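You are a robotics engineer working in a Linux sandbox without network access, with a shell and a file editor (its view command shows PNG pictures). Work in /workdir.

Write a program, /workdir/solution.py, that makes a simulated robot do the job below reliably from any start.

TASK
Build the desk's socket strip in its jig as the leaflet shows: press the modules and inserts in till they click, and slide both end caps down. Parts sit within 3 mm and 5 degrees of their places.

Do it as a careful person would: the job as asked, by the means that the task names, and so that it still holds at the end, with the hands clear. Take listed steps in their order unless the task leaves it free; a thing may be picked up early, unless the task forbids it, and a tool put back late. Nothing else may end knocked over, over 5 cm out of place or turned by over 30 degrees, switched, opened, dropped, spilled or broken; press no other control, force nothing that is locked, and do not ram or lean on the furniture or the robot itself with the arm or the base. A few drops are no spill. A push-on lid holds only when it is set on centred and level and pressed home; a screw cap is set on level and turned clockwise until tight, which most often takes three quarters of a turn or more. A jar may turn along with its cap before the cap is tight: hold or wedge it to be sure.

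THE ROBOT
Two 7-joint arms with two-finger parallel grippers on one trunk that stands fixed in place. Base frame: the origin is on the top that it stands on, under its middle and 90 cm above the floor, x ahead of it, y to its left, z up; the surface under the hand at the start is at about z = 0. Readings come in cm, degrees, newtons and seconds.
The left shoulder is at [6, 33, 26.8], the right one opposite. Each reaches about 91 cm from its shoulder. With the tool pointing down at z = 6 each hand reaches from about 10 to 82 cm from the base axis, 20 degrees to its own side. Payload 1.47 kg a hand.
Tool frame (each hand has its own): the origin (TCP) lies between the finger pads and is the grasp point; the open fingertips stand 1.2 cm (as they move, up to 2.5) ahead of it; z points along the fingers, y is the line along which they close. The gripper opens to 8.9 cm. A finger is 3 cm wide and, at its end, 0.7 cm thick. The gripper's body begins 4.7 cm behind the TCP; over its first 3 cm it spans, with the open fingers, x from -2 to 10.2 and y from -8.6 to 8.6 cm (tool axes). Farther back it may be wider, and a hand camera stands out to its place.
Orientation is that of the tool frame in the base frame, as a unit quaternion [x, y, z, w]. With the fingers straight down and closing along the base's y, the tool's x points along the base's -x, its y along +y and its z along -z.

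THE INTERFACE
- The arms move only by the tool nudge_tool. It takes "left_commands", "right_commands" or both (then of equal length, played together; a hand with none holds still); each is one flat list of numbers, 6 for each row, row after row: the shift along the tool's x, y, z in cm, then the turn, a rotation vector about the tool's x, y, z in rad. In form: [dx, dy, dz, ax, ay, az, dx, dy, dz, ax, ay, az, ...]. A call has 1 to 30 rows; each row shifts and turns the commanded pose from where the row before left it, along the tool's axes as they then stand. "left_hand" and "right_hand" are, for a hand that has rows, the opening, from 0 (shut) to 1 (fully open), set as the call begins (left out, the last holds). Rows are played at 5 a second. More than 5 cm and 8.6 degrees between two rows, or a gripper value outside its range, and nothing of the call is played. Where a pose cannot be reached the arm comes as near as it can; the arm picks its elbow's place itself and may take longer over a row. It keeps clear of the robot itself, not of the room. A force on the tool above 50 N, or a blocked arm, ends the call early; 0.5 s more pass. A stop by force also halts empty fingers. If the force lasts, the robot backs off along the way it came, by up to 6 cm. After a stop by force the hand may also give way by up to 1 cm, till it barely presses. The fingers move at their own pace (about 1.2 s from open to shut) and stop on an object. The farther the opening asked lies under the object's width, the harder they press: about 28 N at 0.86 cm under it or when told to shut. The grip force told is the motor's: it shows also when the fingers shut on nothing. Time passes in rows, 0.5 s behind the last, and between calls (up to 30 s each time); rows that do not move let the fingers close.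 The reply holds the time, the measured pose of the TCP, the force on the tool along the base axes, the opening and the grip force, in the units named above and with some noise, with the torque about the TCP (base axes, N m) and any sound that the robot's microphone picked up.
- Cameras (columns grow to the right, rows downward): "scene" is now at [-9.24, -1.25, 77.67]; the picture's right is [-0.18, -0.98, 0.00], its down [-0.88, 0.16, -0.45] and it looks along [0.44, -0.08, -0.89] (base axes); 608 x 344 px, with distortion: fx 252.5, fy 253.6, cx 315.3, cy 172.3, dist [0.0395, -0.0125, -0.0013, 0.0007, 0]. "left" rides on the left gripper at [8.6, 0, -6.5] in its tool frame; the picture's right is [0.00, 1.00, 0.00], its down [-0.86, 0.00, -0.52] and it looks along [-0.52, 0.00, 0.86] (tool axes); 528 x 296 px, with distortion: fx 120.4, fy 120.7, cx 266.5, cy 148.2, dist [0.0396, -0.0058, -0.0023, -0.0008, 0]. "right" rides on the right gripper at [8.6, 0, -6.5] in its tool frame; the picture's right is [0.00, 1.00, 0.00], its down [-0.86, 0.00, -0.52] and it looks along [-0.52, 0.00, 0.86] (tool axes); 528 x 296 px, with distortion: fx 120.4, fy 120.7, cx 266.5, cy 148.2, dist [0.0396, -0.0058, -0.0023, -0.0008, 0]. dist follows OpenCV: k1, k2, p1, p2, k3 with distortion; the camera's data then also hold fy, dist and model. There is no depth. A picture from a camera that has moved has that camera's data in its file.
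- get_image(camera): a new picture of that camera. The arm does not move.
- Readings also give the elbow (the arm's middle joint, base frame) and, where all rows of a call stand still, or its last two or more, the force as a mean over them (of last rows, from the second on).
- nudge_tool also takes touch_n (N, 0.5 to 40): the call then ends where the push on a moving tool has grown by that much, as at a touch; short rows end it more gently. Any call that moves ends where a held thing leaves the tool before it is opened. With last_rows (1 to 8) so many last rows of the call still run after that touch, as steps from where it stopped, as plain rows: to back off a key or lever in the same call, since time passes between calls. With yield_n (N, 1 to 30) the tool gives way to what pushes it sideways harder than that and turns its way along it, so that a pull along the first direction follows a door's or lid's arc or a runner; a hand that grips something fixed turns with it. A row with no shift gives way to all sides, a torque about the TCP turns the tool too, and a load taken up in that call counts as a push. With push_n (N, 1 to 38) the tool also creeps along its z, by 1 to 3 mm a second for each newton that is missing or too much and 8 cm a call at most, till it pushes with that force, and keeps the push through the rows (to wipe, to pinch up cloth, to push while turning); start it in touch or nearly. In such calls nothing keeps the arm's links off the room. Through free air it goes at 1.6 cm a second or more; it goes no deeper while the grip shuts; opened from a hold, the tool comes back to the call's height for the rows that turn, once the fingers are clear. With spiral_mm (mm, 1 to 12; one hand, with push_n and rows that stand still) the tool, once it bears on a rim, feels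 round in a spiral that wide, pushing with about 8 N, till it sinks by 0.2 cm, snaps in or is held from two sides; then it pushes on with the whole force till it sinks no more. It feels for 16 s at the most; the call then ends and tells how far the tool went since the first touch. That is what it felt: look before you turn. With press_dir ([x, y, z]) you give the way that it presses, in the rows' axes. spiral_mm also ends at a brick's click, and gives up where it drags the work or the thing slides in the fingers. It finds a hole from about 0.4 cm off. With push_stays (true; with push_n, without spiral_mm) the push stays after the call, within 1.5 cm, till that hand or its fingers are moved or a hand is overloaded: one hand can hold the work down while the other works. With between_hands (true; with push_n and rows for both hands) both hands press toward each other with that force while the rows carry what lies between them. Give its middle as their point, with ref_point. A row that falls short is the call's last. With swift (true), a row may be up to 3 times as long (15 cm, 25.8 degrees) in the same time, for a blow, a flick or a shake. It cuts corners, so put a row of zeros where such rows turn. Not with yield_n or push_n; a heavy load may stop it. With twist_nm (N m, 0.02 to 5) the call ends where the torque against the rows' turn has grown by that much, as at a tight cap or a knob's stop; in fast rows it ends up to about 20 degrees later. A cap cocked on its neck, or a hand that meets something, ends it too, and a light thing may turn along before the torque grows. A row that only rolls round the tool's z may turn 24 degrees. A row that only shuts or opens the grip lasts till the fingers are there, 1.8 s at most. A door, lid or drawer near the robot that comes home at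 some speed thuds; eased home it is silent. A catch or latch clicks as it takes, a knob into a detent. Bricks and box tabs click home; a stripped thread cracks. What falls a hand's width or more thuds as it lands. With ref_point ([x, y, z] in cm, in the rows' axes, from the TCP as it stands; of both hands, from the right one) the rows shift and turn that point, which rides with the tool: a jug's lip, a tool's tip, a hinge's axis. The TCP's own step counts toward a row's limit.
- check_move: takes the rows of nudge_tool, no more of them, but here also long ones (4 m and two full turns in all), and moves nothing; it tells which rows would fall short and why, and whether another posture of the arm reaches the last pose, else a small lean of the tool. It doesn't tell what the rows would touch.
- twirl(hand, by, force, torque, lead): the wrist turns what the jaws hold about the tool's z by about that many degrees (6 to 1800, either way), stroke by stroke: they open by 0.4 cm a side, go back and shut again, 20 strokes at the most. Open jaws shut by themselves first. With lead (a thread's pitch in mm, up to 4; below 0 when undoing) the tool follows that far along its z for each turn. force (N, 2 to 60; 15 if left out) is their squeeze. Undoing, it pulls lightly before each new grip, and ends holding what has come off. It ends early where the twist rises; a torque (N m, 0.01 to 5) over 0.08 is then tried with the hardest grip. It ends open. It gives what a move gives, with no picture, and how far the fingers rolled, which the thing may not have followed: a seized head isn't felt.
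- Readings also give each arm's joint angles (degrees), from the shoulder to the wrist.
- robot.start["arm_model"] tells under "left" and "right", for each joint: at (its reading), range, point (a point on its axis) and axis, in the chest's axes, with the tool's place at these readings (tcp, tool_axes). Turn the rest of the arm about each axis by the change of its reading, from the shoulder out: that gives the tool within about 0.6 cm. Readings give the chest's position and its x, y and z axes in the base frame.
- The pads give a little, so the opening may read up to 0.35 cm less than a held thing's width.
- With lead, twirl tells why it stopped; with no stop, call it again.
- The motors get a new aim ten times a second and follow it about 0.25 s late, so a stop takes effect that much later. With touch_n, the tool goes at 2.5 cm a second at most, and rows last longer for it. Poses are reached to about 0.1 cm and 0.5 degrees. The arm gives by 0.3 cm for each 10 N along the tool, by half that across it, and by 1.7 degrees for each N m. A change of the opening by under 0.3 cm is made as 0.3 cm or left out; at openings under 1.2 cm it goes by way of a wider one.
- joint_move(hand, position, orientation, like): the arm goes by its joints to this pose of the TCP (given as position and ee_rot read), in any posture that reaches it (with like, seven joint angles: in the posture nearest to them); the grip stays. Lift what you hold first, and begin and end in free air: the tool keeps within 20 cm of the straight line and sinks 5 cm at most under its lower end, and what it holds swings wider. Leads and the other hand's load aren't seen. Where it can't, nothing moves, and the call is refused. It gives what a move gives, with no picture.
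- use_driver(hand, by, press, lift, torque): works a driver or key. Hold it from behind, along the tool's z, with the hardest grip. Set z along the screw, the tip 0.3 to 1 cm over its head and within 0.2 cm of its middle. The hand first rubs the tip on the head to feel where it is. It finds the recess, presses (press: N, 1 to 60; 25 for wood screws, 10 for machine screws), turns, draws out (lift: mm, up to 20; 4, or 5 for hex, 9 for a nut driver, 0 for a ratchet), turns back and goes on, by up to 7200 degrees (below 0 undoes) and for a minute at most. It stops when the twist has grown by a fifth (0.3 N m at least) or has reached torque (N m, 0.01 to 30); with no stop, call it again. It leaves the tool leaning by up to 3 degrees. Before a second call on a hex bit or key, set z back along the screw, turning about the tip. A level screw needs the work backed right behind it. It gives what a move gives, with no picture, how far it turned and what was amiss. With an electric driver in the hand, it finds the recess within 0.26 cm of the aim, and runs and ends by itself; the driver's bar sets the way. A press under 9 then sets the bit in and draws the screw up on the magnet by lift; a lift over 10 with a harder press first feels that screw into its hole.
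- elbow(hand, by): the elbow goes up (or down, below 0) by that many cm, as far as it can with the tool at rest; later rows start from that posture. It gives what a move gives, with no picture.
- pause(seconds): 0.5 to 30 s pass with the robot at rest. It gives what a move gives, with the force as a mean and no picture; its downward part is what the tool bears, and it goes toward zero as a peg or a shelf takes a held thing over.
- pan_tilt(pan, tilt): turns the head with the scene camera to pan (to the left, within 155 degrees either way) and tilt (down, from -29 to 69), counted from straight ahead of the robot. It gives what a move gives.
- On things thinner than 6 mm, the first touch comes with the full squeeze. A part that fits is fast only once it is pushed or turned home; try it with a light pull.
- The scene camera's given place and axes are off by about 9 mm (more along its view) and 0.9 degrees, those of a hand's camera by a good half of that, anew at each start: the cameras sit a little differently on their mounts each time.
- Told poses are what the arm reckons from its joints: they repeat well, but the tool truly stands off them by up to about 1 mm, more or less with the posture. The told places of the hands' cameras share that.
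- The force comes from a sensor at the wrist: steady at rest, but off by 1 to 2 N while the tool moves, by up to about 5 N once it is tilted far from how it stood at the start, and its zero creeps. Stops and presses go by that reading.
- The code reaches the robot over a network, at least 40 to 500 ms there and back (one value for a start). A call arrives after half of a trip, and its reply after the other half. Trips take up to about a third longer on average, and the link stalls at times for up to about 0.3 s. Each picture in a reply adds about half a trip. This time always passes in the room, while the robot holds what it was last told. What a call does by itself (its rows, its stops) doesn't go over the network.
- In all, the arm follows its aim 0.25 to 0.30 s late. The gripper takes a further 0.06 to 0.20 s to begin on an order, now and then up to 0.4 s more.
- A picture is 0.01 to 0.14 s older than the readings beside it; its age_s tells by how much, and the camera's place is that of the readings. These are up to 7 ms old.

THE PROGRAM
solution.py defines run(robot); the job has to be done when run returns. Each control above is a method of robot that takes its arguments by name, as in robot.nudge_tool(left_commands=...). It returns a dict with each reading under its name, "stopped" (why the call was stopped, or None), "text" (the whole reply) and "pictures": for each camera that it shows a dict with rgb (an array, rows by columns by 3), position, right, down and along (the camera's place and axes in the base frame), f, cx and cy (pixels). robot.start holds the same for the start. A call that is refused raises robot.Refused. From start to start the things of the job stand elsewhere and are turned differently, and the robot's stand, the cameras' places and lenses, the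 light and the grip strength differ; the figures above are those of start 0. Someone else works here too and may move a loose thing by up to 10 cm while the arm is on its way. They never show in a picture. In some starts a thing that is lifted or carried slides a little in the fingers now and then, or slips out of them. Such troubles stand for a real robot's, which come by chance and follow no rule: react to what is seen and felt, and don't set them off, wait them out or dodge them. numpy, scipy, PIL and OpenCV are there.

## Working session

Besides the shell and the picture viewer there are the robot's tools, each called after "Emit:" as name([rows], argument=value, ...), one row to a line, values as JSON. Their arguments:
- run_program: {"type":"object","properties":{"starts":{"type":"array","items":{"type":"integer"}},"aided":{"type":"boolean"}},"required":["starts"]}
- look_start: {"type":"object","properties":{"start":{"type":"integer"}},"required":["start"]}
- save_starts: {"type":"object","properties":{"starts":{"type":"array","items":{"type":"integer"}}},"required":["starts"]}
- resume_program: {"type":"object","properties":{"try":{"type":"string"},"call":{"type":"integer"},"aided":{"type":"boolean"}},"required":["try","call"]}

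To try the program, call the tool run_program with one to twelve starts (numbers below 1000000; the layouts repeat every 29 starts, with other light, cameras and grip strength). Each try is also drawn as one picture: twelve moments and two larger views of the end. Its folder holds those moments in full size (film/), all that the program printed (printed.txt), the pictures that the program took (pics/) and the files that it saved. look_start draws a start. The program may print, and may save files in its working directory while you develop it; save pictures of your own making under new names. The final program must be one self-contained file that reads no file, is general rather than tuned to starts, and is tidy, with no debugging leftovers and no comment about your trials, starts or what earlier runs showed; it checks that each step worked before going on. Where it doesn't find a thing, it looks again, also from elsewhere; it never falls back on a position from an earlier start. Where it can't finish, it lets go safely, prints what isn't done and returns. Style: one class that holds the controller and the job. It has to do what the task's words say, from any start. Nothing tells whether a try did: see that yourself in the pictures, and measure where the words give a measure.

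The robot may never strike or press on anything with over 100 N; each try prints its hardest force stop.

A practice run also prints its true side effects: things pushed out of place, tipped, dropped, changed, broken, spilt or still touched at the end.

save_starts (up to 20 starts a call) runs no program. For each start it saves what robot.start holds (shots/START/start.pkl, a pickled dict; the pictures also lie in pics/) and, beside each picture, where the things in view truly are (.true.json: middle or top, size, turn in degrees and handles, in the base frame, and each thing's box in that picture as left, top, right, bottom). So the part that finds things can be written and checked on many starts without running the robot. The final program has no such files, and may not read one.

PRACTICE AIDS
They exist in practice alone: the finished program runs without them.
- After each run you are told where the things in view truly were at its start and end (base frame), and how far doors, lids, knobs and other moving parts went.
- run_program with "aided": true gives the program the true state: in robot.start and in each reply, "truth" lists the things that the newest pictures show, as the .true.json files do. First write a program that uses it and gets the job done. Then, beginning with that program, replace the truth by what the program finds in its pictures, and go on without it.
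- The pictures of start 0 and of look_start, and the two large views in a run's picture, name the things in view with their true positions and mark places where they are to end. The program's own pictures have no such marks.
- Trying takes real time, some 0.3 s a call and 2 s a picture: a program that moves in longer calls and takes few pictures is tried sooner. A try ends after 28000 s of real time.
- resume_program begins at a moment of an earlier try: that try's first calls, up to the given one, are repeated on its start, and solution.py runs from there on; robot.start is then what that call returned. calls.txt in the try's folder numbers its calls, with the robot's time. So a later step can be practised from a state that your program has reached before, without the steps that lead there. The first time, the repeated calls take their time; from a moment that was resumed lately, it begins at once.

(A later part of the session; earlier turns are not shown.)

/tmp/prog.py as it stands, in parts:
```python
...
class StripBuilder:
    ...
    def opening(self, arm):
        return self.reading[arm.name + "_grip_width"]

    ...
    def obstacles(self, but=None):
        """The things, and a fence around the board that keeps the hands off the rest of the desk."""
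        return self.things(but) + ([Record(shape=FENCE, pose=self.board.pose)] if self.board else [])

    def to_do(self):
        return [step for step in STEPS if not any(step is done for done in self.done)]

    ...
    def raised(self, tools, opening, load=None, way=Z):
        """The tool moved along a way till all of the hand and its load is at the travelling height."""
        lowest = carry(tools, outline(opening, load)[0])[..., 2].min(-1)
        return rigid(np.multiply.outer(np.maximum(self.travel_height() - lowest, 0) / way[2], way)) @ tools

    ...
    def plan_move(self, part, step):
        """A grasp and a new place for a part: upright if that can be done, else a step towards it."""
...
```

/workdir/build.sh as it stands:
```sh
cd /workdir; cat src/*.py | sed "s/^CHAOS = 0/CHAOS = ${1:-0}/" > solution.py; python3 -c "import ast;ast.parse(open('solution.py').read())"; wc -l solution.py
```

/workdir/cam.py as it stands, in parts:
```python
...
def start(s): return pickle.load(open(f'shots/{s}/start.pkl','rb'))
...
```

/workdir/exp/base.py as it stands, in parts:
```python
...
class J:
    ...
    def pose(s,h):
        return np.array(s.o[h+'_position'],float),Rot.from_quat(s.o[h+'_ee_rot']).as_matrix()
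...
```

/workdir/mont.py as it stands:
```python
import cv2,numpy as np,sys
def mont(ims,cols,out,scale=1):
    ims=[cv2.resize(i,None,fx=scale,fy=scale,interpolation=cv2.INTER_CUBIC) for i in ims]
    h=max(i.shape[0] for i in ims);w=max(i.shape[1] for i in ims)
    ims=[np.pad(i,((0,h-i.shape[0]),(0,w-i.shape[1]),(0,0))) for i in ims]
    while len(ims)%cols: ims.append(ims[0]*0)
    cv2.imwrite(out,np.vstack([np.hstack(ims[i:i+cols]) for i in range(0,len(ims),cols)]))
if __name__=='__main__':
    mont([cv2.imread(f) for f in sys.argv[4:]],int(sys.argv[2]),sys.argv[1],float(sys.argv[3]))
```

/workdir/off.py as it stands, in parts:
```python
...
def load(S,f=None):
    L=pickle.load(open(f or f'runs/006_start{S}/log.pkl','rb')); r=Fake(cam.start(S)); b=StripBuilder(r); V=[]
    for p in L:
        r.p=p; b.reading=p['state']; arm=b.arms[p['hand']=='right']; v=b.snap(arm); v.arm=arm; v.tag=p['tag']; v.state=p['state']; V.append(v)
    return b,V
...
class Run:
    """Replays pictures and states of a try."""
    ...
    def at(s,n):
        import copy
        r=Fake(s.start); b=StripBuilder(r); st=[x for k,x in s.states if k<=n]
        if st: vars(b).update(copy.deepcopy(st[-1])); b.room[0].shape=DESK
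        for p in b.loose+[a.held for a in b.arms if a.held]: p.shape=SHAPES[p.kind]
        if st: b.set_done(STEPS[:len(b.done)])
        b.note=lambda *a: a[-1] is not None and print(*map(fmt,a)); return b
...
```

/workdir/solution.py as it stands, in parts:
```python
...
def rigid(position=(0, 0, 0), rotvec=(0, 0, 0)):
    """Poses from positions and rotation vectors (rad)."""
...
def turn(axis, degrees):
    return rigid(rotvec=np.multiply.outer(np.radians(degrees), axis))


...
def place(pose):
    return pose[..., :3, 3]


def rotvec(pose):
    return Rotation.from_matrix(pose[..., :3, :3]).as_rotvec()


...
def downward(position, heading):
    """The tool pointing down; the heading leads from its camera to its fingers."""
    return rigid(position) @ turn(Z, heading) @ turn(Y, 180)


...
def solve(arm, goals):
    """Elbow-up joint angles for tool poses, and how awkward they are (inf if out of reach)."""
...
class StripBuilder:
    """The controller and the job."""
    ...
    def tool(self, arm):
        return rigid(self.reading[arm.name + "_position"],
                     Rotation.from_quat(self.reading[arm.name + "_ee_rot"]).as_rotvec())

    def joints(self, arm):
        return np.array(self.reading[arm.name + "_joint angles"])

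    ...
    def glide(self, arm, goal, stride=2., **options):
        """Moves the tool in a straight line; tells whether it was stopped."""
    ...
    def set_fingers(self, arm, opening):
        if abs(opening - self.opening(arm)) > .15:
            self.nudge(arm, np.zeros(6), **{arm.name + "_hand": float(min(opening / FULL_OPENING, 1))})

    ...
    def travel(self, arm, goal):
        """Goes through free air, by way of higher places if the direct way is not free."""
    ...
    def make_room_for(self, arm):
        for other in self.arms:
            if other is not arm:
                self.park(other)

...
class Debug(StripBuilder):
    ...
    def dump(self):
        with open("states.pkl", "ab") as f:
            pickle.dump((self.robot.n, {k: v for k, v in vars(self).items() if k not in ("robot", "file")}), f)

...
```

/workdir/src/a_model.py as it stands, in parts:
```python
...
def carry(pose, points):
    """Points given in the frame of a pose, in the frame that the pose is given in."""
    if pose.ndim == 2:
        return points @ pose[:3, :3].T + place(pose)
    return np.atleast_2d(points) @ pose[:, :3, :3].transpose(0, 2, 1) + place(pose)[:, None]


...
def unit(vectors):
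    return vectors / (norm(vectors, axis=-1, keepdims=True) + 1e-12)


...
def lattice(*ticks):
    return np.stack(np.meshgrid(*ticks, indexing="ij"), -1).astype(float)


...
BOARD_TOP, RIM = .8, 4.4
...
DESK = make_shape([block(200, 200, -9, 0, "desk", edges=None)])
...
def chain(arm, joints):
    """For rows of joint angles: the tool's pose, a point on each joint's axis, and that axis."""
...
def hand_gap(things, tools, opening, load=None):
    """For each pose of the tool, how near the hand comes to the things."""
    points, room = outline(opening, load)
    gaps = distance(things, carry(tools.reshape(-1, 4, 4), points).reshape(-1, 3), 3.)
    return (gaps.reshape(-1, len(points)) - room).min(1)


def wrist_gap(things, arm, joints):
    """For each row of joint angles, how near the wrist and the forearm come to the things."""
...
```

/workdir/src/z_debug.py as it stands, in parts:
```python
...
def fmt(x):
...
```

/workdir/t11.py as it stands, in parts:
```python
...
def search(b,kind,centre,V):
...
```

```bash
cd /workdir && sed -n '/===== end cap/,$p' runs/013_start140/log.txt | grep -v " pic " | sed -E 's/ +/ /g' | cut -c1-190 | grep -v "^ \.[0-9]* t.* joint" | sed -n '8,30p'
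```

```text
approach 2 0.99 [-0.06 0.02 -0.07] 0.39 end cap [23.58 33.34 3.07] yaw -59.4 lean 0 g/a 3.6 su 0.96 sh 0.86
 .543 t813.6 nudge r [23.64, 33.16, 6.23] F[-0.4, -0.6, -1.2] w6.47/0.1 {'touch_n': 4} 
 .544 t815.0 nudge r [23.72, 33.17, 5.74] F[-0.2, -0.7, -1.1] w6.47/0.2 {'touch_n': 4} 
 .545 t817.0 nudge r [23.74, 33.19, 5.78] F[-0.5, -0.7, -0.7] w5.22/27.8 {'right_hand': 0.0} 
 .547 t820.9 nudge r [23.68, 33.1, 13.15] F[-0.3, -0.3, -1.2] w5.22/27.3 {'touch_n': 18} 
 .549 t825.9 nudge r [26.48, 19.02, 11.32] F[-0.6, -0.5, -0.9] w5.22/27.4 {'touch_n': 5} 
load 0.16 0.61 [-0.3 -7.16]
SLID [-0.3 -7.16]
truth end cap [26.48 18.59 8.32] yaw 90.0 lean 7 [ 0.02 0.31 -0.02] 90.00 2 WRONG
 .551 t828.1 nudge r [26.51, 19.01, 13.6] F[-0.6, -0.7, -1.3] w5.22/27.6 {'touch_n': 18} 
 .552 t829.5 nudge r [26.4, 18.92, 11.68] F[-0.4, -0.3, -1.1] w5.22/27.4 {'touch_n': 5} 
load 0.46 0.46 [-0.1 0. ]
truth end cap [26.4 18.88 8.65] yaw 90.1 lean 0 [0. 0.32 0.05] 90.00 5 WRONG
strip 0.71 [26.43 5.07 4.49]
 .554 t831.7 nudge r [26.48, 18.8, 11.02] F[-0.5, -0.5, -1.1] w5.22/27.9 {'touch_n': 4} 
 .555 t833.3 nudge r [26.44, 18.89, 10.1] F[-0.6, -0.6, -0.8] w5.22/27.4 {'touch_n': 4} 
 .556 t834.6 nudge r [26.43, 18.9, 9.76] F[-0.3, -0.8, -0.3] w5.22/27.6 {'touch_n': 4} stopped in row 3 (right hand): the force on the tool changed by as much as was asked; the 
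 .557 t842.1 nudge r [26.03, 19.44, 6.54] F[-0.6, 0.4, 0.1] w5.22/27.4 {'push_n': 8, 'spiral_mm': 3} stopped in row 5 (right hand): it sank and bears again, or is held from two sides; the co
load 0.54 0.54 [-0.1 0. ]
truth end cap [26.1 19.42 3.51] yaw 89.9 lean 1 [0. 0.28 0.09] 90.00 6 
entered 3.32 [-0.41 0.56 0. ]
 .559 t843.9 nudge r [26.03, 19.43, 6.53] F[-0.7, -0.7, -0.6] w6.59/0.1 {'right_hand': 0.74} 
 .560 t844.9 nudge r [26.01, 19.41, 10.32] F[-0.6, -0.6, -1.0] w6.59/0.1 
```

```bash
cd /workdir && tac runs/013_start133/log.txt | sed '/CHAOS lies/q' | tac | grep -B1 -E "^move|SETBACK the fing" | grep -E "^move|nudge" | sed -E 's/ +/ /g; s/g\/a.*sh [0-9.]*//; s/ to \[.*//; s/\{.*\}//' | cut -c1-170 | head -22; echo; tac runs/013_start136/log.txt | sed '/^fit/q' | tac | grep -E "^move|refused" | sed -E 's/ +/ /g; s/g\/a.*sh [0-9.]*//; s/ to \[.*//' | uniq | head -12; echo; grep -h -A1 "^SLID" runs/01[0-3]*/log.txt runs/009*/log.txt | grep -v '^--' | paste - - | sed -E 's/ +/ /g; s/\[[^]]*\] yaw [-0-9.]*//' | cut -c1-120; grep -l check_move runs/*/solution.py | head -3
```

```text
move network module [10.74 -9.57 2.19] yaw -57.8 lean 88  left axis 1 cost 7.3/0.0 tip [ 0.04 -0. -2.54] z [ 0.91 -0. -0.42]
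 .502 t895.4 nudge l [11.01, -9.9, 10.49] F[-0.8, 0.8, 1.1] w6.27/0.0  
move network module [10.72 -9.56 2.19] yaw -57.8 lean 88  left axis 1 cost 13.0/0.0 tip [ 0.04 -0. -2.54] z [ 0.91 -0. -0.42]
 .509 t912.0 nudge l [11.29, -9.86, 10.56] F[-1.1, 1.2, 0.9] w6.27/0.1  
move network module [10.71 -9.55 2.19] yaw -57.8 lean 88  left axis 1 cost 18.9/0.0 tip [ 0.04 -0. -2.54] z [ 0.91 -0. -0.42]
 .516 t928.4 nudge l [11.14, -9.88, 10.6] F[-1.3, 1.3, 1.1] w6.27/0.1  
move network module [10.76 -9.57 2.26] yaw -57.8 lean 88  left axis 1 cost 24.9/0.0 tip [ 0.04 -0. -2.54] z [ 0.91 -0. -0.42]
 .523 t944.5 nudge l [11.14, -9.82, 10.87] F[-1.1, 1.3, 0.8] w6.27/0.1  
move network module [10.72 -9.54 2.21] yaw -57.8 lean 88  left axis 1 cost 30.9/0.0 tip [ 0.04 -0. -2.54] z [ 0.91 -0. -0.42]
 .530 t960.9 nudge l [11.13, -9.86, 10.49] F[-0.6, 1.3, 0.8] w6.27/0.0  
move network module [10.72 -9.56 2.21] yaw -57.8 lean 88  left axis 1 cost 37.0/0.0 tip [ 0.04 -0. -2.54] z [ 0.91 -0. -0.42]
 .537 t977.4 nudge l [11.21, -9.8, 10.76] F[-0.9, 1.2, 0.6] w6.27/0.0  
move network module [10.73 -9.57 2.22] yaw -57.8 lean 88  left axis 1 cost 43.0/0.0 tip [ 0.04 -0. -2.54] z [ 0.91 -0. -0.42]
 .544 t993.8 nudge l [11.15, -9.91, 10.55] F[-1.0, 1.3, 0.6] w6.27/0.1  
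move network module [10.79 -9.59 2.27] yaw -57.8 lean 88  left axis 1 cost 49.0/0.0 tip [ 0.04 -0. -2.54] z [ 0.91 -0. -0.42]
 .551 t1010.1 nudge l [11.2, -9.91, 11.05] F[-0.8, 1.0, 0.9] w6.27/0.1  
move network module [10.77 -9.58 2.24] yaw -57.8 lean 88  left axis 1 cost 54.9/0.0 tip [ 0.04 -0. -2.54] z [ 0.91 -0. -0.42]
 .558 t1026.7 nudge l [11.16, -9.89, 10.45] F[-1.1, 0.8, 0.8] w6.27/0.1  
move network module [10.75 -9.58 2.24] yaw -57.8 lean 88  left axis 1 cost 61.0/0.0 tip [ 0.04 -0. -2.54] z [ 0.91 -0. -0.42]
 .565 t1043.3 nudge l [11.18, -9.86, 10.72] F[-0.9, 1.1, 1.1] w6.27/0.1  
move network module [10.76 -9.58 2.24] yaw -57.8 lean 88  left axis 1 cost 67.0/0.0 tip [ 0.04 -0. -2.54] z [ 0.91 -0. -0.42]
 .572 t1059.6 nudge l [11.16, -9.87, 10.41] F[-0.7, 0.4, 1.0] w6.27/0.1  

move white mains module [12.16 11.17 2.76] yaw 179.0 lean 87  left axis 0 cost 5.9/0.0 tip [ 0. -0.55 -1.68] z [ 0. -0.42 -0.91]
move white mains module [12.16 11.17 2.76] yaw 179.0 lean 87  left axis 0 cost 11.6/0.0 tip [ 0. -0.55 -1.68] z [ 0. -0.42 -0.91]
move white mains module [12.16 11.17 2.76] yaw 179.0 lean 87  left axis 0 cost 17.6/0.0 tip [ 0. -0.55 -1.68] z [ 0. -0.42 -0.91]
move white mains module [12.16 11.17 2.76] yaw 179.0 lean 87  left axis 0 cost 23.6/0.0 tip [ 0. -0.55 -1.68] z [ 0. -0.42 -0.91]
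move white mains module [12.16 11.17 2.76] yaw 179.0 lean 87  left axis 0 cost 29.6/0.0 tip [ 0. -0.55 -1.68] z [ 0. -0.42 -0.91]
move white mains module [12.16 11.17 2.76] yaw 179.0 lean 87  left axis 0 cost 35.6/0.0 tip [ 0. -0.55 -1.68] z [ 0. -0.42 -0.91]
move white mains module [12.16 11.17 2.76] yaw 179.0 lean 87  left axis 0 cost 41.6/0.0 tip [ 0. -0.55 -1.68] z [ 0. -0.42 -0.91]
move white mains module [12.16 11.17 2.76] yaw 179.0 lean 87  left axis 0 cost 47.6/0.0 tip [ 0. -0.55 -1.68] z [ 0. -0.42 -0.91]
move white mains module [12.16 11.17 2.76] yaw 179.0 lean 87  left axis 0 cost 53.6/0.0 tip [ 0. -0.55 -1.68] z [ 0. -0.42 -0.91]
move white mains module [12.16 11.17 2.76] yaw 179.0 lean 87  left axis 0 cost 59.6/0.0 tip [ 0. -0.55 -1.68] z [ 0. -0.42 -0.91]
move white mains module [12.16 11.17 2.76] yaw 179.0 lean 87  left axis 0 cost 65.6/0.0 tip [ 0. -0.55 -1.68] z [ 0. -0.42 -0.91]
move white mains module [12.16 11.17 2.76] yaw 179.0 lean 87  left axis 0 cost 71.6/0.0 tip [ 0. -0.55 -1.68] z [ 0. -0.42 -0.91]

SLID [ 0.35 -14.32]	truth fuse module  lean 14 [ 0.01 0.3 -0.47] 90.00 0 WRONG
SLID [-0.4 0. ]	truth fuse module  lean 0 [-0.02 -0.03 -0.25] -90.00 0 
SLID [-0.45 0. ]	truth white mains module  lean 0 [ 0.02 -0.03 -0.21] 91.00 0 
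SLID [-0.4 0. ]	truth white mains module  lean 0 [ 0.03 -0.07 -0.15] -90.00 0 
SLID [-1.25 0. ]	truth network insert  lean 90 [-0.01 -0.08 1.18] -58.00 89 WRONG
SLID [-0.45 0. ]	truth charging module  lean 0 [0.02 0.01 0.01] -90.00 1 
SLID [0.65 0. ]	truth network insert  lean 0 [-0.31 -0.3 -0.65] 120.00 2 WRONG
SLID [-0.3 -7.16]	truth end cap  lean 7 [ 0.02 0.31 -0.02] 90.00 2 WRONG
SLID [ 0.45 -3.58]	truth network module  lean 4 [-0.1 -0.12 -0.44] -120.00 0 WRONG
SLID [-0.45 3.58]	truth end cap  lean 3 [-0. 0.01 0.42] -160.00 0 WRONG
SLID [-0.95 0. ]	truth end cap  lean 0 [-0.21 -0.16 1.05] -120.00 1 WRONG
SLID 0.86 51.01	truth end cap  lean 51 [26.5, -23.7, 10.3] -90.00 0
SLID 0.40 0.60	truth white mains module  lean 1 [26.5, 6.1, 9.9] 90.00 0
SLID 0.43 46.07	truth charging module  lean 46 [26.6, -1.6, 8.4] 90.00 0
SLID 0.54 41.79	truth charging module  lean 42 [25.2, -0.5, 10.6] 91.00 47
SLID 0.12 5.42	truth charging module  lean 5 [26.6, -1.8, 8.3] 90.00 4
SLID 0.48 40.10	truth charging module  lean 40 [26.5, -1.7, 8.2] 90.00 0
SLID 0.39 41.59	truth network insert  lean 48 [30.5, 15.2, 9.0] 14.00 91
SLID 0.24 28.73	truth switch module  lean 28 [21.6, 11.4, 10.4] 90.00 0
SLID 0.13 15.76	truth switch module  lean 16 [21.6, 11.9, 8.5] 90.00 28
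SLID 0.27 41.86	truth switch module  lean 42 [21.6, 11.3, 10.5] 90.00 0
SLID 0.36 43.60	truth switch module  lean 43 [33.4, -20.0, 10.7] 101.00 41
SLID 0.26 45.22	truth switch module  lean 45 [21.5, 11.2, 10.4] -90.00 0
SLID 0.70 50.84	truth switch module  lean 51 [38.7, -18.9, 10.6] -100.00 45
SLID 0.25 43.36	truth switch module  lean 43 [21.5, 11.3, 10.4] 90.00 0
SLID 0.89 48.67	truth switch module  lean 49 [33.3, -19.9, 10.7] 100.00 43
SLID 0.27 43.92	truth switch module  lean 44 [21.5, 11.2, 10.4] -90.00 0
SLID 0.77 49.46	truth switch module  lean 49 [38.7, -18.9, 10.6] -100.00 44
SLID 0.25 38.83	truth switch module  lean 39 [21.5, 11.3, 10.4] 90.00 1
SLID 0.32 39.68	truth switch module  lean 39 [33.4, -20.1, 10.6] 100.00 39
SLID 0.24 35.17	truth switch module  lean 35 [21.6, 11.2, 10.5] 90.00 0
SLID 0.29 36.71	truth switch module  lean 37 [33.3, -20.1, 10.6] 100.00 35
SLID 0.42 39.82	truth fuse module  lean 40 [21.5, 9.0, 10.5] -90.00 0
SLID 1.23 61.83	truth fuse module  lean 62 [33.4, -20.3, 11.0] -80.00 39
SLID 0.31 29.20	truth fuse module  lean 29 [27.3, -19.5, 10.8] -21.00 26
SLID 0.51 40.03	truth white mains module  lean 40 [21.5, 1.0, 10.2] 90.00 0
SLID 0.30 0.10	truth white mains module  lean 0 [21.5, 1.0, 9.9] 90.00 0
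SLID 0.97 2.31	truth network insert  lean 2 [31.3, -17.3, 9.2] -120.00 1
SLID 0.12 4.40	truth end cap  lean 4 [21.5, -13.7, 10.0] -90.00 2
runs/004_start25/solution.py
```

View /workdir/runs/013_start136/film.png

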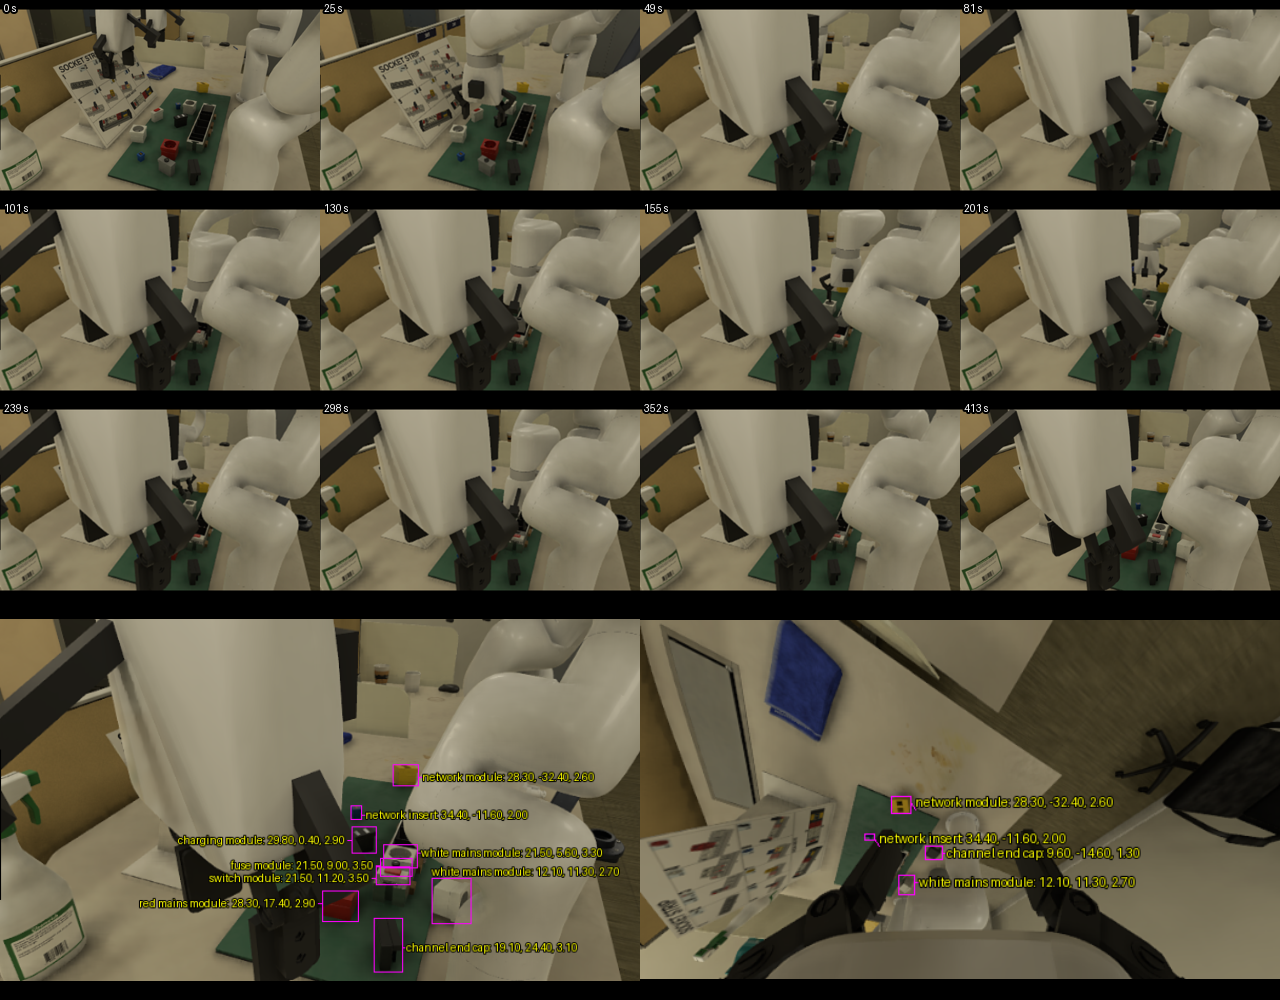

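```bash
cd /workdir && grep -i -m6 -E "fall|short|posture" runs/004_start25/printed.txt | cut -c1-420; cat src/[a-d]_*.py > solution.py; cat >> solution.py <<'E'


def run(robot):
    import pickle, time
    b = StripBuilder(robot); b.note = lambda *a: 0; rng = np.random.default_rng(int(abs(robot.start["left_position"][0]) * 1000)); out = []; t0 = time.time()
    for arm in b.arms: b.glide(arm, rigid(max(36 - b.tool(arm)[2, 3], 0) * Z) @ b.tool(arm), stride=4)
    arm = b.arms[int(rng.integers(2))]
    b.make_room_for(arm); b.set_fingers(arm, 6.3)
    while time.time() - t0 < 420:
        head = rng.uniform(0, 360); y = rng.uniform(-32, 32)
        try: b.travel(arm, downward((28, y, 13), head))
        except RuntimeError: continue
        n = 0
        for _ in range(200):
            goal = downward((rng.uniform(5, 25), y + rng.uniform(-8, 8), rng.uniform(3, 12)), head + rng.uniform(-25, 25)) @ turn(Y, rng.choice([0, 0, 12, -12, 25, -25, 45, -45]))
            j, s = solve(arm, goal)
            if np.isinf(s[0]) or abs(j[0] - b.joints(arm)).max() > 110: continue
            m = inv(b.tool(arm)) @ goal
            try: r = robot.check_move(**{arm.name + "_commands": np.r_[place(m), rotvec(m)].tolist()})
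            except robot.Refused as e: print(e); continue
            out.append((arm.name, goal, j[0], b.tool(arm), {k: v for k, v in r.items() if k not in ("pictures", "truth")})); n += 1
            if n > 11: break
    pickle.dump((b.arms, out), open("cm.pkl", "wb")); print(len(out))
E
```

```text
{'stopped': None, 'text': 'right hand would fall short: row 1, 2 (row 1: joint 2, 4 at its end (1 is at the shoulder); short by 3.2 cm and 0.0 degrees; another posture of the arm reaches the last pose)', 'right hand would fall short': 'row 1, 2 (row 1: joint 2, 4 at its end (1 is at the shoulder); short by 3.2 cm and 0.0 degrees; another posture of the arm reaches the last pose)', 'truth': [{'name': 'channel end cap'
right hand would fall short: row 1, 2 (row 1: joint 1, 7 at its end (1 is at the shoulder); short by 0.0 cm and 67.0 degrees; another posture of the arm reaches the last pose)
```

Emit:
run_program(starts=[25,27,15], aided=true)

```text
start 25: the program ran to its end; ended at 386 s after 886 calls; force stops 0; side effects: none; picture: runs/014_start25/film.png
truly, at the start (base frame, cm): channel end cap middle [23.3, 25.3, 3.1], turned -32.0 degrees; channel end cap middle [34.4, -20.2, 3.1], turned 82.0 degrees; switch module middle [46.6, 2.0, 3.1], turned 88.0 degrees; fuse module middle [43.2, 11.8, 3.1], turned -157.0 degrees; white mains module middle [39.0, 19.0, 2.9], turned 100.0 degrees; white mains module middle [39.9, -5.1, 2.9], turned -130.0 degrees; red mains module middle [39.5, 25.8, 2.9], turned -176.0 degrees; charging module middle [41.5, -12.0, 2.9], turned -79.0 degrees; network module middle [45.8, -21.3, 2.9], turned -168.0 degrees; network insert middle [44.9, 27.6, 2.0], turned 127.0 degrees; network insert middle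 [35.8, -11.0, 2.0], turned 28.0 degrees; green assembly board middle [33.5, 5.0, 1.1], turned -90.0 degrees; socket strip channel middle [26.5, 5.0, 2.6], turned -90.0 degrees; socket strip leaflet middle [63.0, 4.4, 13.3], turned -94.0 degrees; spray bottle trigger middle [73.6, 38.2, 22.5], turned to -0.0 degrees (shut 0.0, open 20.0); sponge middle [43.0, 51.0, 1.6]
truly, at the end (base frame, cm): channel end cap middle [23.3, 25.3, 3.1], turned -32.0 degrees; channel end cap middle [34.4, -20.2, 3.1], turned 82.0 degrees; switch module middle [46.6, 2.0, 3.1], turned 88.0 degrees; fuse module middle [43.2, 11.8, 3.1], turned -157.0 degrees; white mains module middle [39.0, 19.0, 2.9], turned 100.0 degrees; white mains module middle [39.9, -5.1, 2.9], turned -130.0 degrees; red mains module middle [39.5, 25.8, 2.9], turned -176.0 degrees; charging module middle [41.5, -12.0, 2.9], turned -79.0 degrees; network module middle [45.8, -21.3, 2.9], turned -168.0 degrees; network insert middle [44.9, 27.6, 2.0], turned 127.0 degrees; network insert middle [35.8, -11.0, 2.0], turned 28.0 degrees; socket strip channel middle [26.5, 5.0, 2.6], turned -90.0 degrees; green assembly board middle [33.5, 5.0, 1.1], turned -90.0 degrees; socket strip leaflet middle [63.0, 4.4, 13.3], turned -94.0 degrees; sponge middle [43.0, 51.0, 1.6]
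truly, parts that move: spray bottle trigger turns from 0 (shut) to 20 (open) degrees: -0 at the start, -0 to -0 on the way, -0 at the end
813

start 27: the program ran to its end; ended at 446 s after 770 calls; force stops 0; side effects: none; picture: runs/014_start27/film.png
truly, at the start (base frame, cm): channel end cap middle [20.8, 23.4, 3.1], turned 155.0 degrees; channel end cap middle [43.9, -32.5, 3.1], turned -154.0 degrees; switch module middle [37.6, -21.5, 3.1], turned 10.0 degrees; fuse module middle [34.7, 0.3, 3.1], turned -32.0 degrees; white mains module middle [28.1, 15.4, 2.9], turned -20.0 degrees; white mains module middle [44.3, -10.8, 2.9], turned 21.0 degrees; red mains module middle [40.0, 12.0, 2.9], turned 90.0 degrees; charging module middle [45.0, 4.2, 2.9], turned -4.0 degrees; network module middle [24.2, -27.9, 2.9], turned 24.0 degrees; network insert middle [35.0, 12.7, 2.0], turned 144.0 degrees; network insert middle [33.5, -23.8, 2.0], turned 65.0 degrees; socket strip leaflet middle [62.0, -8.5, 13.3], turned -97.0 degrees; green assembly board middle [33.5, -5.0, 1.1], turned -90.0 degrees; socket strip channel middle [26.5, -5.0, 2.6], turned -90.0 degrees; spray bottle trigger middle [69.5, 32.1, 22.5], turned to -0.0 degrees (shut 0.0, open 20.0); sponge middle [43.0, 41.0, 1.6]
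truly, at the end (base frame, cm): channel end cap middle [20.8, 23.4, 3.1], turned 155.0 degrees; channel end cap middle [43.9, -32.5, 3.1], turned -154.0 degrees; switch module middle [37.6, -21.5, 3.1], turned 10.0 degrees; fuse module middle [34.7, 0.3, 3.1], turned -32.0 degrees; white mains module middle [28.1, 15.4, 2.9], turned -20.0 degrees; white mains module middle [44.3, -10.8, 2.9], turned 21.0 degrees; red mains module middle [40.0, 12.0, 2.9], turned 90.0 degrees; charging module middle [45.0, 4.2, 2.9], turned -4.0 degrees; network module middle [24.2, -27.9, 2.9], turned 24.0 degrees; network insert middle [35.0, 12.7, 2.0], turned 144.0 degrees; network insert middle [33.5, -23.8, 2.0], turned 65.0 degrees; socket strip channel middle [26.5, -5.0, 2.6], turned -90.0 degrees; green assembly board middle [33.5, -5.0, 1.1], turned -90.0 degrees; socket strip leaflet middle [62.0, -8.5, 13.3], turned -97.0 degrees; sponge middle [43.0, 41.0, 1.6]
truly, parts that move: spray bottle trigger turns from 0 (shut) to 20 (open) degrees: -0 at the start, -0 to -0 on the way, -0 at the end
707

start 15: the program ran to its end; ended at 371 s after 1048 calls; force stops 0; side effects: none; picture: runs/014_start15/film.png
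truly, at the start (base frame, cm): channel end cap middle [27.1, 8.9, 3.1], turned -10.0 degrees; channel end cap middle [22.1, -31.4, 3.1], turned 151.0 degrees; switch module middle [45.3, -28.0, 3.1], turned 9.0 degrees; fuse module middle [39.6, -9.2, 3.1], turned 15.0 degrees; white mains module middle [46.7, 0.0, 2.9], turned -178.0 degrees; white mains module middle [35.3, -23.6, 2.9], turned -73.0 degrees; red mains module middle [35.1, 8.5, 2.9], turned 11.0 degrees; charging module middle [44.7, 9.4, 2.9], turned -170.0 degrees; network module middle [46.8, -37.3, 2.9], turned -164.0 degrees; network insert middle [35.0, 1.6, 2.0], turned 76.0 degrees; network insert middle [46.0, -19.4, 2.0], turned -171.0 degrees; spray bottle trigger middle [66.8, 25.1, 22.5], turned to -0.0 degrees (shut 0.0, open 20.0); socket strip leaflet middle [62.5, -8.1, 13.3], turned -88.0 degrees; spray bottle middle [66.4, 28.8, 13.5], turned 96.0 degrees; green assembly board middle [33.5, -10.0, 1.1], turned -90.0 degrees; socket strip channel middle [26.5, -10.0, 2.6], turned -90.0 degrees
truly, at the end (base frame, cm): channel end cap middle [27.1, 8.9, 3.1], turned -10.0 degrees; channel end cap middle [22.1, -31.4, 3.1], turned 151.0 degrees; switch module middle [45.3, -28.0, 3.1], turned 9.0 degrees; fuse module middle [39.6, -9.2, 3.1], turned 15.0 degrees; white mains module middle [46.7, 0.0, 2.9], turned -178.0 degrees; white mains module middle [35.3, -23.6, 2.9], turned -73.0 degrees; red mains module middle [35.1, 8.5, 2.9], turned 11.0 degrees; charging module middle [44.7, 9.4, 2.9], turned -170.0 degrees; network module middle [46.8, -37.3, 2.9], turned -164.0 degrees; network insert middle [35.0, 1.6, 2.0], turned 76.0 degrees; network insert middle [46.0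, -19.4, 2.0], turned -171.0 degrees; socket strip channel middle [26.5, -10.0, 2.6], turned -90.0 degrees; green assembly board middle [33.5, -10.0, 1.1], turned -90.0 degrees; sponge middle [43.0, 36.0, 1.6]; socket strip leaflet middle [62.5, -8.1, 13.3], turned -88.0 degrees; spray bottle trigger middle [66.8, 25.1, 22.5], turned to -0.0 degrees (shut 0.0, open 20.0)
truly, parts that move: spray bottle trigger turns from 0 (shut) to 20 (open) degrees: -0 at the start, -0 to -0 on the way, -0 at the end
963
```

```bash
cd /workdir && bash build.sh; cat > t15.py <<'E'
from off import *
import re
D=[]
for f in glob.glob('runs/014_*/cm.pkl'):
    arms,out=pickle.load(open(f,'rb')); D+=out
def why(t):
    t=re.sub(r'; short by.*','',t); return re.sub(r'^(left|right) hand','',t)
if __name__=='__main__':
    print(Counter(d[0] for d in D))
    for k,n in Counter(why(d[4]['text']) for d in D).most_common(14): print(n,k[:200])
    print(Counter(re.sub(r'[-\d.]+','#',re.sub(r'.*degrees;','',d[4]['text']))[:120] for d in D if 'short' in d[4]['text']).most_common(5))
E
python3 t15.py
```

```text
1628 solution.py
Counter({'left': 1670, 'right': 813})
1845 every row is in reach
458  would fall short: row 1 (row 1: the arm would meet the other arm
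180  would fall short: row 1 (row 1: the arm would meet the robot's body
[(' no clear posture reaches the last pose from here; it does with the tool turned by [#, #, #] degrees about the base axes', 378), (' no clear posture reaches the last pose from here)', 233), (' another posture of the arm reaches the last pose)', 27)]
```

```bash
cd /workdir && cat > t16.py <<'E'
from t15 import *
D=[d for d in D if 'another posture' not in d[4]['text']]
A={a.name:a for a in arms}
T=np.array([d[1] for d in D]); side=np.array([1 if d[0]=='left' else -1 for d in D])
lab=np.array([0 if 'in reach' in d[4]['text'] else 1 if 'other arm' in d[4]['text'] else 2 for d in D])
JP=np.array([chain(A[d[0]],d[2][None])[1][0] for d in D])
loc=lattice([-3,0,2,4,6,8,10],[-4,0,4],range(-34,3,2)).reshape(-1,3)
P=np.concatenate([carry(T,loc)]+[(f*JP[:,5]+(1-f)*JP[:,3])[:,None] for f in (1,.8,.6)]+[JP[:,4:5],JP[:,6:7]],1); names=[tuple(map(int,l)) for l in loc]+['wrist','f.8','f.6','j5','j7']
P=P*np.c_[np.ones(len(D)),side,np.ones(len(D))][:,None]
print('wrist in tool',carry(inv(T[0]),JP[0,4:]))
for L,cols in ((1,[(x,y,top) for x in (4,6,8) for y in (-35,-33,-31) for top in (22,27,32,37,60)]),(2,[(x,y,top) for x in (-14,-12,-10,-8,-6,-4,-2,0) for y in (0,) for top in (3,10,20,30,80)])):
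    left=lab==L; print('label',L,left.sum())
    Ds=np.array([np.sqrt((P[...,0]-x)**2+(P[...,1]-y)**2+np.maximum(P[...,2]-top,0)**2) for x,y,top in cols]); lim=np.sort(Ds[:,lab==0],1)[:,1]
    for it in range(4):
        n=(Ds[:,left]<lim[:,None]).sum(1); c,k=np.unravel_index(n.argmax(),n.shape); left&=~(Ds[c,:,k]<lim[c,k]); print('  ',cols[c],names[k],lim[c,k].round(1),n[c,k],'left',left.sum())
W=carry(T,np.array([[0,0,-20.]]))[:,0]; d=np.hypot(W[:,0]-6,W[:,1]*side+33); print('present model misses',((lab==1)&(d>18.4)).sum(),'forbids',((lab==0)&(d<18.4)).sum())
E
python3 t16.py
```

```text
wrist in tool [[  7.27   2.21 -24.66]
 [  7.27   2.21 -24.66]
 [  0.     0.   -14.96]]
label 1 435
   (6, -33, 37) (0, 0, -22) 17.5 380 left 55
   (4, -31, 27) (-3, 0, -22) 16.4 22 left 33
   (4, -33, 27) (2, 0, -18) 18.0 13 left 20
   (6, -35, 22) (2, 0, -8) 16.6 6 left 14
label 2 176
   (-8, 0, 3) (0, 0, -8) 17.7 33 left 143
   (0, 0, 20) (8, 0, -12) 3.9 22 left 121
   (-6, 0, 3) (0, -4, -2) 12.4 15 left 106
   (-8, 0, 30) (-3, 0, -28) 5.7 6 left 100
present model misses 34 forbids 17
```

```bash
cd /workdir && cat >> t16.py <<'E'
ims=[]
for pts in (place(T),W,JP[:,5]):
    im=np.full((330,720,3),255,np.uint8); q=pts*np.c_[np.ones(len(D)),side,np.ones(len(D))]
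    f=lambda p:(int(360-p[1]*7),int(260-p[0]*7))
    for L,c in ((0,(190,220,190)),(1,(255,120,0)),(2,(0,0,255))):
        for p in q[lab==L]: cv2.circle(im,f(p),2,c,-1)
    for c in ((6,33),(6,-33),(0,0)): cv2.circle(im,f(c),35,(0,0,0),1)
    ims.append(im)
cv2.imwrite('/tmp/o.png',np.vstack(ims))
E
python3 t16.py >/dev/null
```

```text
(no output)
```

View /tmp/o.png

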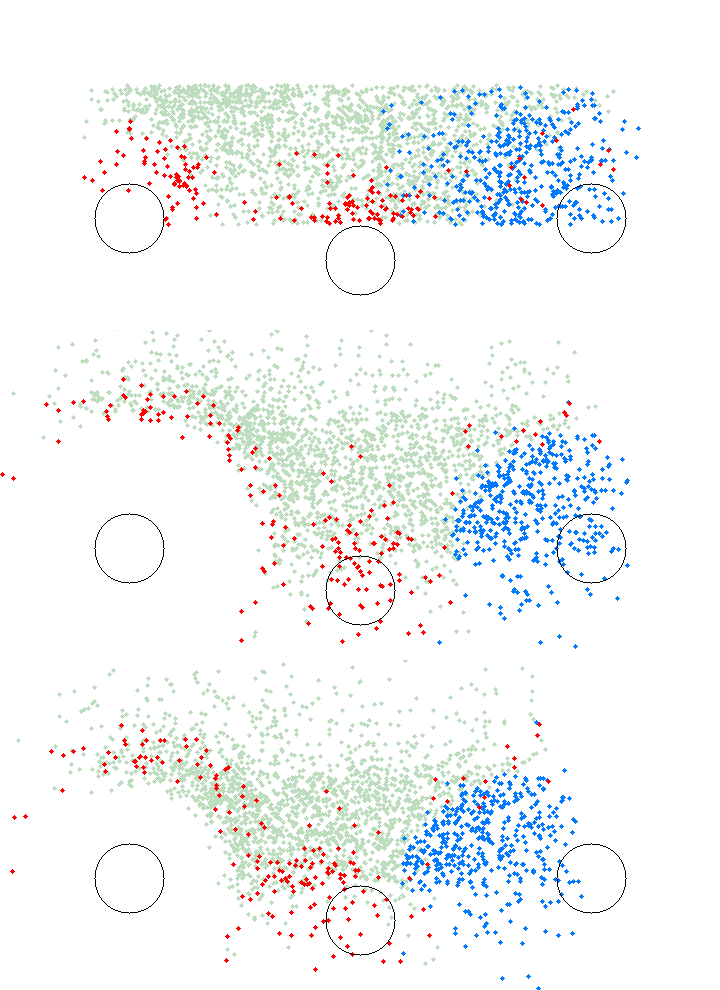

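```bash
cd /workdir && cat > t17.py <<'E'
exec(open('t16.py').read().split("print('wrist")[0])
ty=place(T)[:,1]*side
for nm,left,cols in (('own',(lab==2)&(ty>18),[(6,33,top) for top in (0,5,10,15,20,27)]),('other',(lab>0)&(ty<-11)|(lab==1),[(6,-33,top) for top in (15,22,27,30,33,37)]),('mid',(lab==2)&(ty<18)&(ty>-11),[(x,y,top) for x in (-12,-8,-6,-4,-2,0,2) for y in (-2,0,2) for top in (0,3,6,10,15,20,25,30,40,80)])):
    print(nm,left.sum()); Q=P if nm!='mid' else P*np.c_[np.ones(len(D)),side,np.ones(len(D))][:,None]; Q=Q.astype(np.float32)
    Ds=np.array([np.sqrt((Q[...,0]-x)**2+(Q[...,1]-y)**2+np.maximum(Q[...,2]-top,0)**2) for x,y,top in cols]); lim=np.partition(Ds[:,lab==0],1,1)[:,1]
    for it in range(5):
        n=(Ds[:,left]<lim[:,None]).sum(1); c,k=np.unravel_index(n.argmax(),n.shape); left=left&~(Ds[c,:,k]<lim[c,k]); print('  ',cols[c],names[k],lim[c,k].round(1),n[c,k],'left',left.sum())
k=np.flatnonzero(left)[:8]
for i in k: print(D[i][0],place(T[i]),T[i,:3,2],T[i,:3,0],re.search(r'short by [\d.]+',D[i][4]['text']).group())
E
python3 t17.py | sed -E 's/ +/ /g'
```

```text
own 72
 (6, 33, 10) (0, 0, -2) 12.3 56 left 16
 (6, 33, 5) (2, -4, 0) 10.2 7 left 9
 (6, 33, 0) (-3, 4, -4) 13.6 3 left 6
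 (6, 33, 10) (-3, 4, 0) 7.9 2 left 4
 (6, 33, 15) (0, 0, -16) 18.3 2 left 2
other 451
 (6, -33, 37) (0, 0, -22) 17.5 382 left 69
 (6, -33, 15) (0, 0, -6) 14.7 20 left 49
 (6, -33, 30) (-3, 0, -24) 15.9 13 left 36
 (6, -33, 27) (4, -4, -22) 14.5 9 left 27
 (6, -33, 37) (-3, 4, -28) 13.5 5 left 22
mid 88
 (-2, -2, 3) (0, 0, -6) 12.6 35 left 53
 (0, 0, 20) (8, 0, -12) 3.9 21 left 32
 (-8, 2, 0) (0, -4, 0) 14.8 14 left 18
 (-6, 2, 10) (0, 0, -14) 13.3 8 left 10
 (-4, -2, 6) (0, 4, -6) 11.2 4 left 6
right [6.61 1.72 5.76] [-0.69 0.15 -0.71] [ 0.69 -0.15 -0.71] short by 1.0
right [ 7.2 -1.79 11.97] [ 0.25 -0.66 -0.71] [ 0.25 -0.66 0.71] short by 1.8
right [ 7.31 -3.47 6.28] [ 0. -0. -1.] [-0.44 0.9 -0. ] short by 0.8
right [11.14 -4.63 9.87] [ 0.49 -0.51 -0.71] [-0.49 0.51 -0.71] short by 0.4
left [ 8.22 16.48 8.55] [ 0.53 0.47 -0.71] [-0.53 -0.47 -0.71] short by 1.5
left [ 7.38 -6.95 11.47] [ 0. -0. -1.] [-0.87 0.5 -0. ] short by 0.6
```

```bash
cd /workdir && cat > t18.py <<'E'
from off import *
R=Run('013_start136'); b=R.at(R.states[-12][0]); p=[p for p in b.loose if 'white' in p.kind][0]; st=b.to_do()[0]; pl=b.plan_move(p,st); g=pl.grasp; print(fmt(pl))
b=R.at(10**6); arm=b.arms[0]; b.wary=False
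hover=b.raised(p.pose@g.hold,g.width,way=g.way); print(hover[:3],solve(arm,hover),b.joints(arm))
def higher(pose, by):
    inward = (30, 12 * arm.side, 0) - place(pose) * (1, 1, 0)
    return rigid(unit(inward) * min(norm(inward), by) + min(by, max(38 - pose[2, 3], 0)) * Z) @ pose
for by in (4,12,25):
    J,s=solve(arm,[higher(hover,by),hover]); joints=np.linspace(J[0],J[1],9); print(by,s)
    for t in b.obstacles():
        if t.shape.high[2]>RIM:
            a,c=hand_gap([t],chain(arm,joints)[0],b.opening(arm)),wrist_gap([t],arm,joints)
            if min(a.min(),c.min())<1.5: print('  ',place(t.pose),a,c)
    print('  floor',hand_gap([Record(shape=DESK,pose=rigid(5.8*Z))],chain(arm,joints)[0],b.opening(arm)))
R=Run('013_start133'); b=R.at(10**6); p=[p for p in b.loose if 'network m' in p.kind][0]; g=b.plan_move(p,b.to_do()[0]).grasp; print(carry(p.pose@g.hold,np.array([[0,0,0],[0,0,-6],[0,0,-22],[8.5,0,-10]])))
E
python3 t18.py | sed -E 's/ +/ /g'; tail -5 runs/013_start136/log.txt | cut -c1-150
```

```text
left axis 0 cost 5.8/0.0 tip [ 0. -0.55 -1.68] z [ 0. -0.42 -0.91] to [36.5 8.85 4.95] up [0. 0. 1.]
[[ 0.42 -0.27 0.87 9.34]
 [-0.28 -0.95 -0.16 10.42]
 [ 0.86 -0.18 -0.47 11.12]] (array([[130.96, -10.12, 0. , 164.6 , -51.16, 76.48, 146.02]]), array([0.36])) [-57.6 -38. -1.6 128.3 -0.9 89.7 1.1]
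4 [0.93 0.36]
 [0. 0. 0.] [1.47 1.33 1.1 0.92 0.79 0.72 0.61 0.49 0.43] [2.5 2.5 2.5 2.5 2.5 2.5 2.5 2.5 2.5]
 floor [2.4 2.4 2.4 2.4 2.4 2.4 2.4 2.4 2.38]
12 [1.45 0.36]
 [0. 0. 0.] [ 2.4 2.4 2.4 1.5 0.53 0.07 -0.03 0.15 0.43] [2.5 2.5 2.5 2.44 2.05 2.05 2.44 2.5 2.5 ]
 floor [2.4 2.4 2.4 2.4 2.4 2.4 2.4 2.4 2.38]
25 [0.24 0.36]
 [0. 0. 0.] [ 2.4 2.4 2.4 1.62 -0.93 -2.09 -2.55 -1.36 0.43] [ 2.5 2.5 2.08 -0.15 -1.39 -1.69 -0.8 1.4 2.5 ]
 floor [2.4 2.4 2.4 2.4 2.4 2.4 2.4 2.4 2.38]
[[ 10.97 -9.97 4.29]
 [ 12.19 -12.01 9.8 ]
 [ 15.43 -17.44 24.49]
 [ 17.2 -19.95 10.11]]
===== white mains module call 267 cpu 36.09 missing {}
part white mains module [12.16 11.17  2.76] yaw 179.0 lean 87 g/a 2.8 su 0.94 sh 0.53
move white mains module [12.16 11.17  2.76] yaw 179.0 lean 87 g/a 2.8 su 0.94 sh 0.53 left axis 0 cost 71.6/0.0 tip [ 0.   -0.55 -1.68] z [ 0.   -0.42
SETBACK the arm found no way
  .268 t413.0 joint l [20.0, 57.24, 35.98] F[-0.1, -0.3, 0.0] w5.89/0.0   
```

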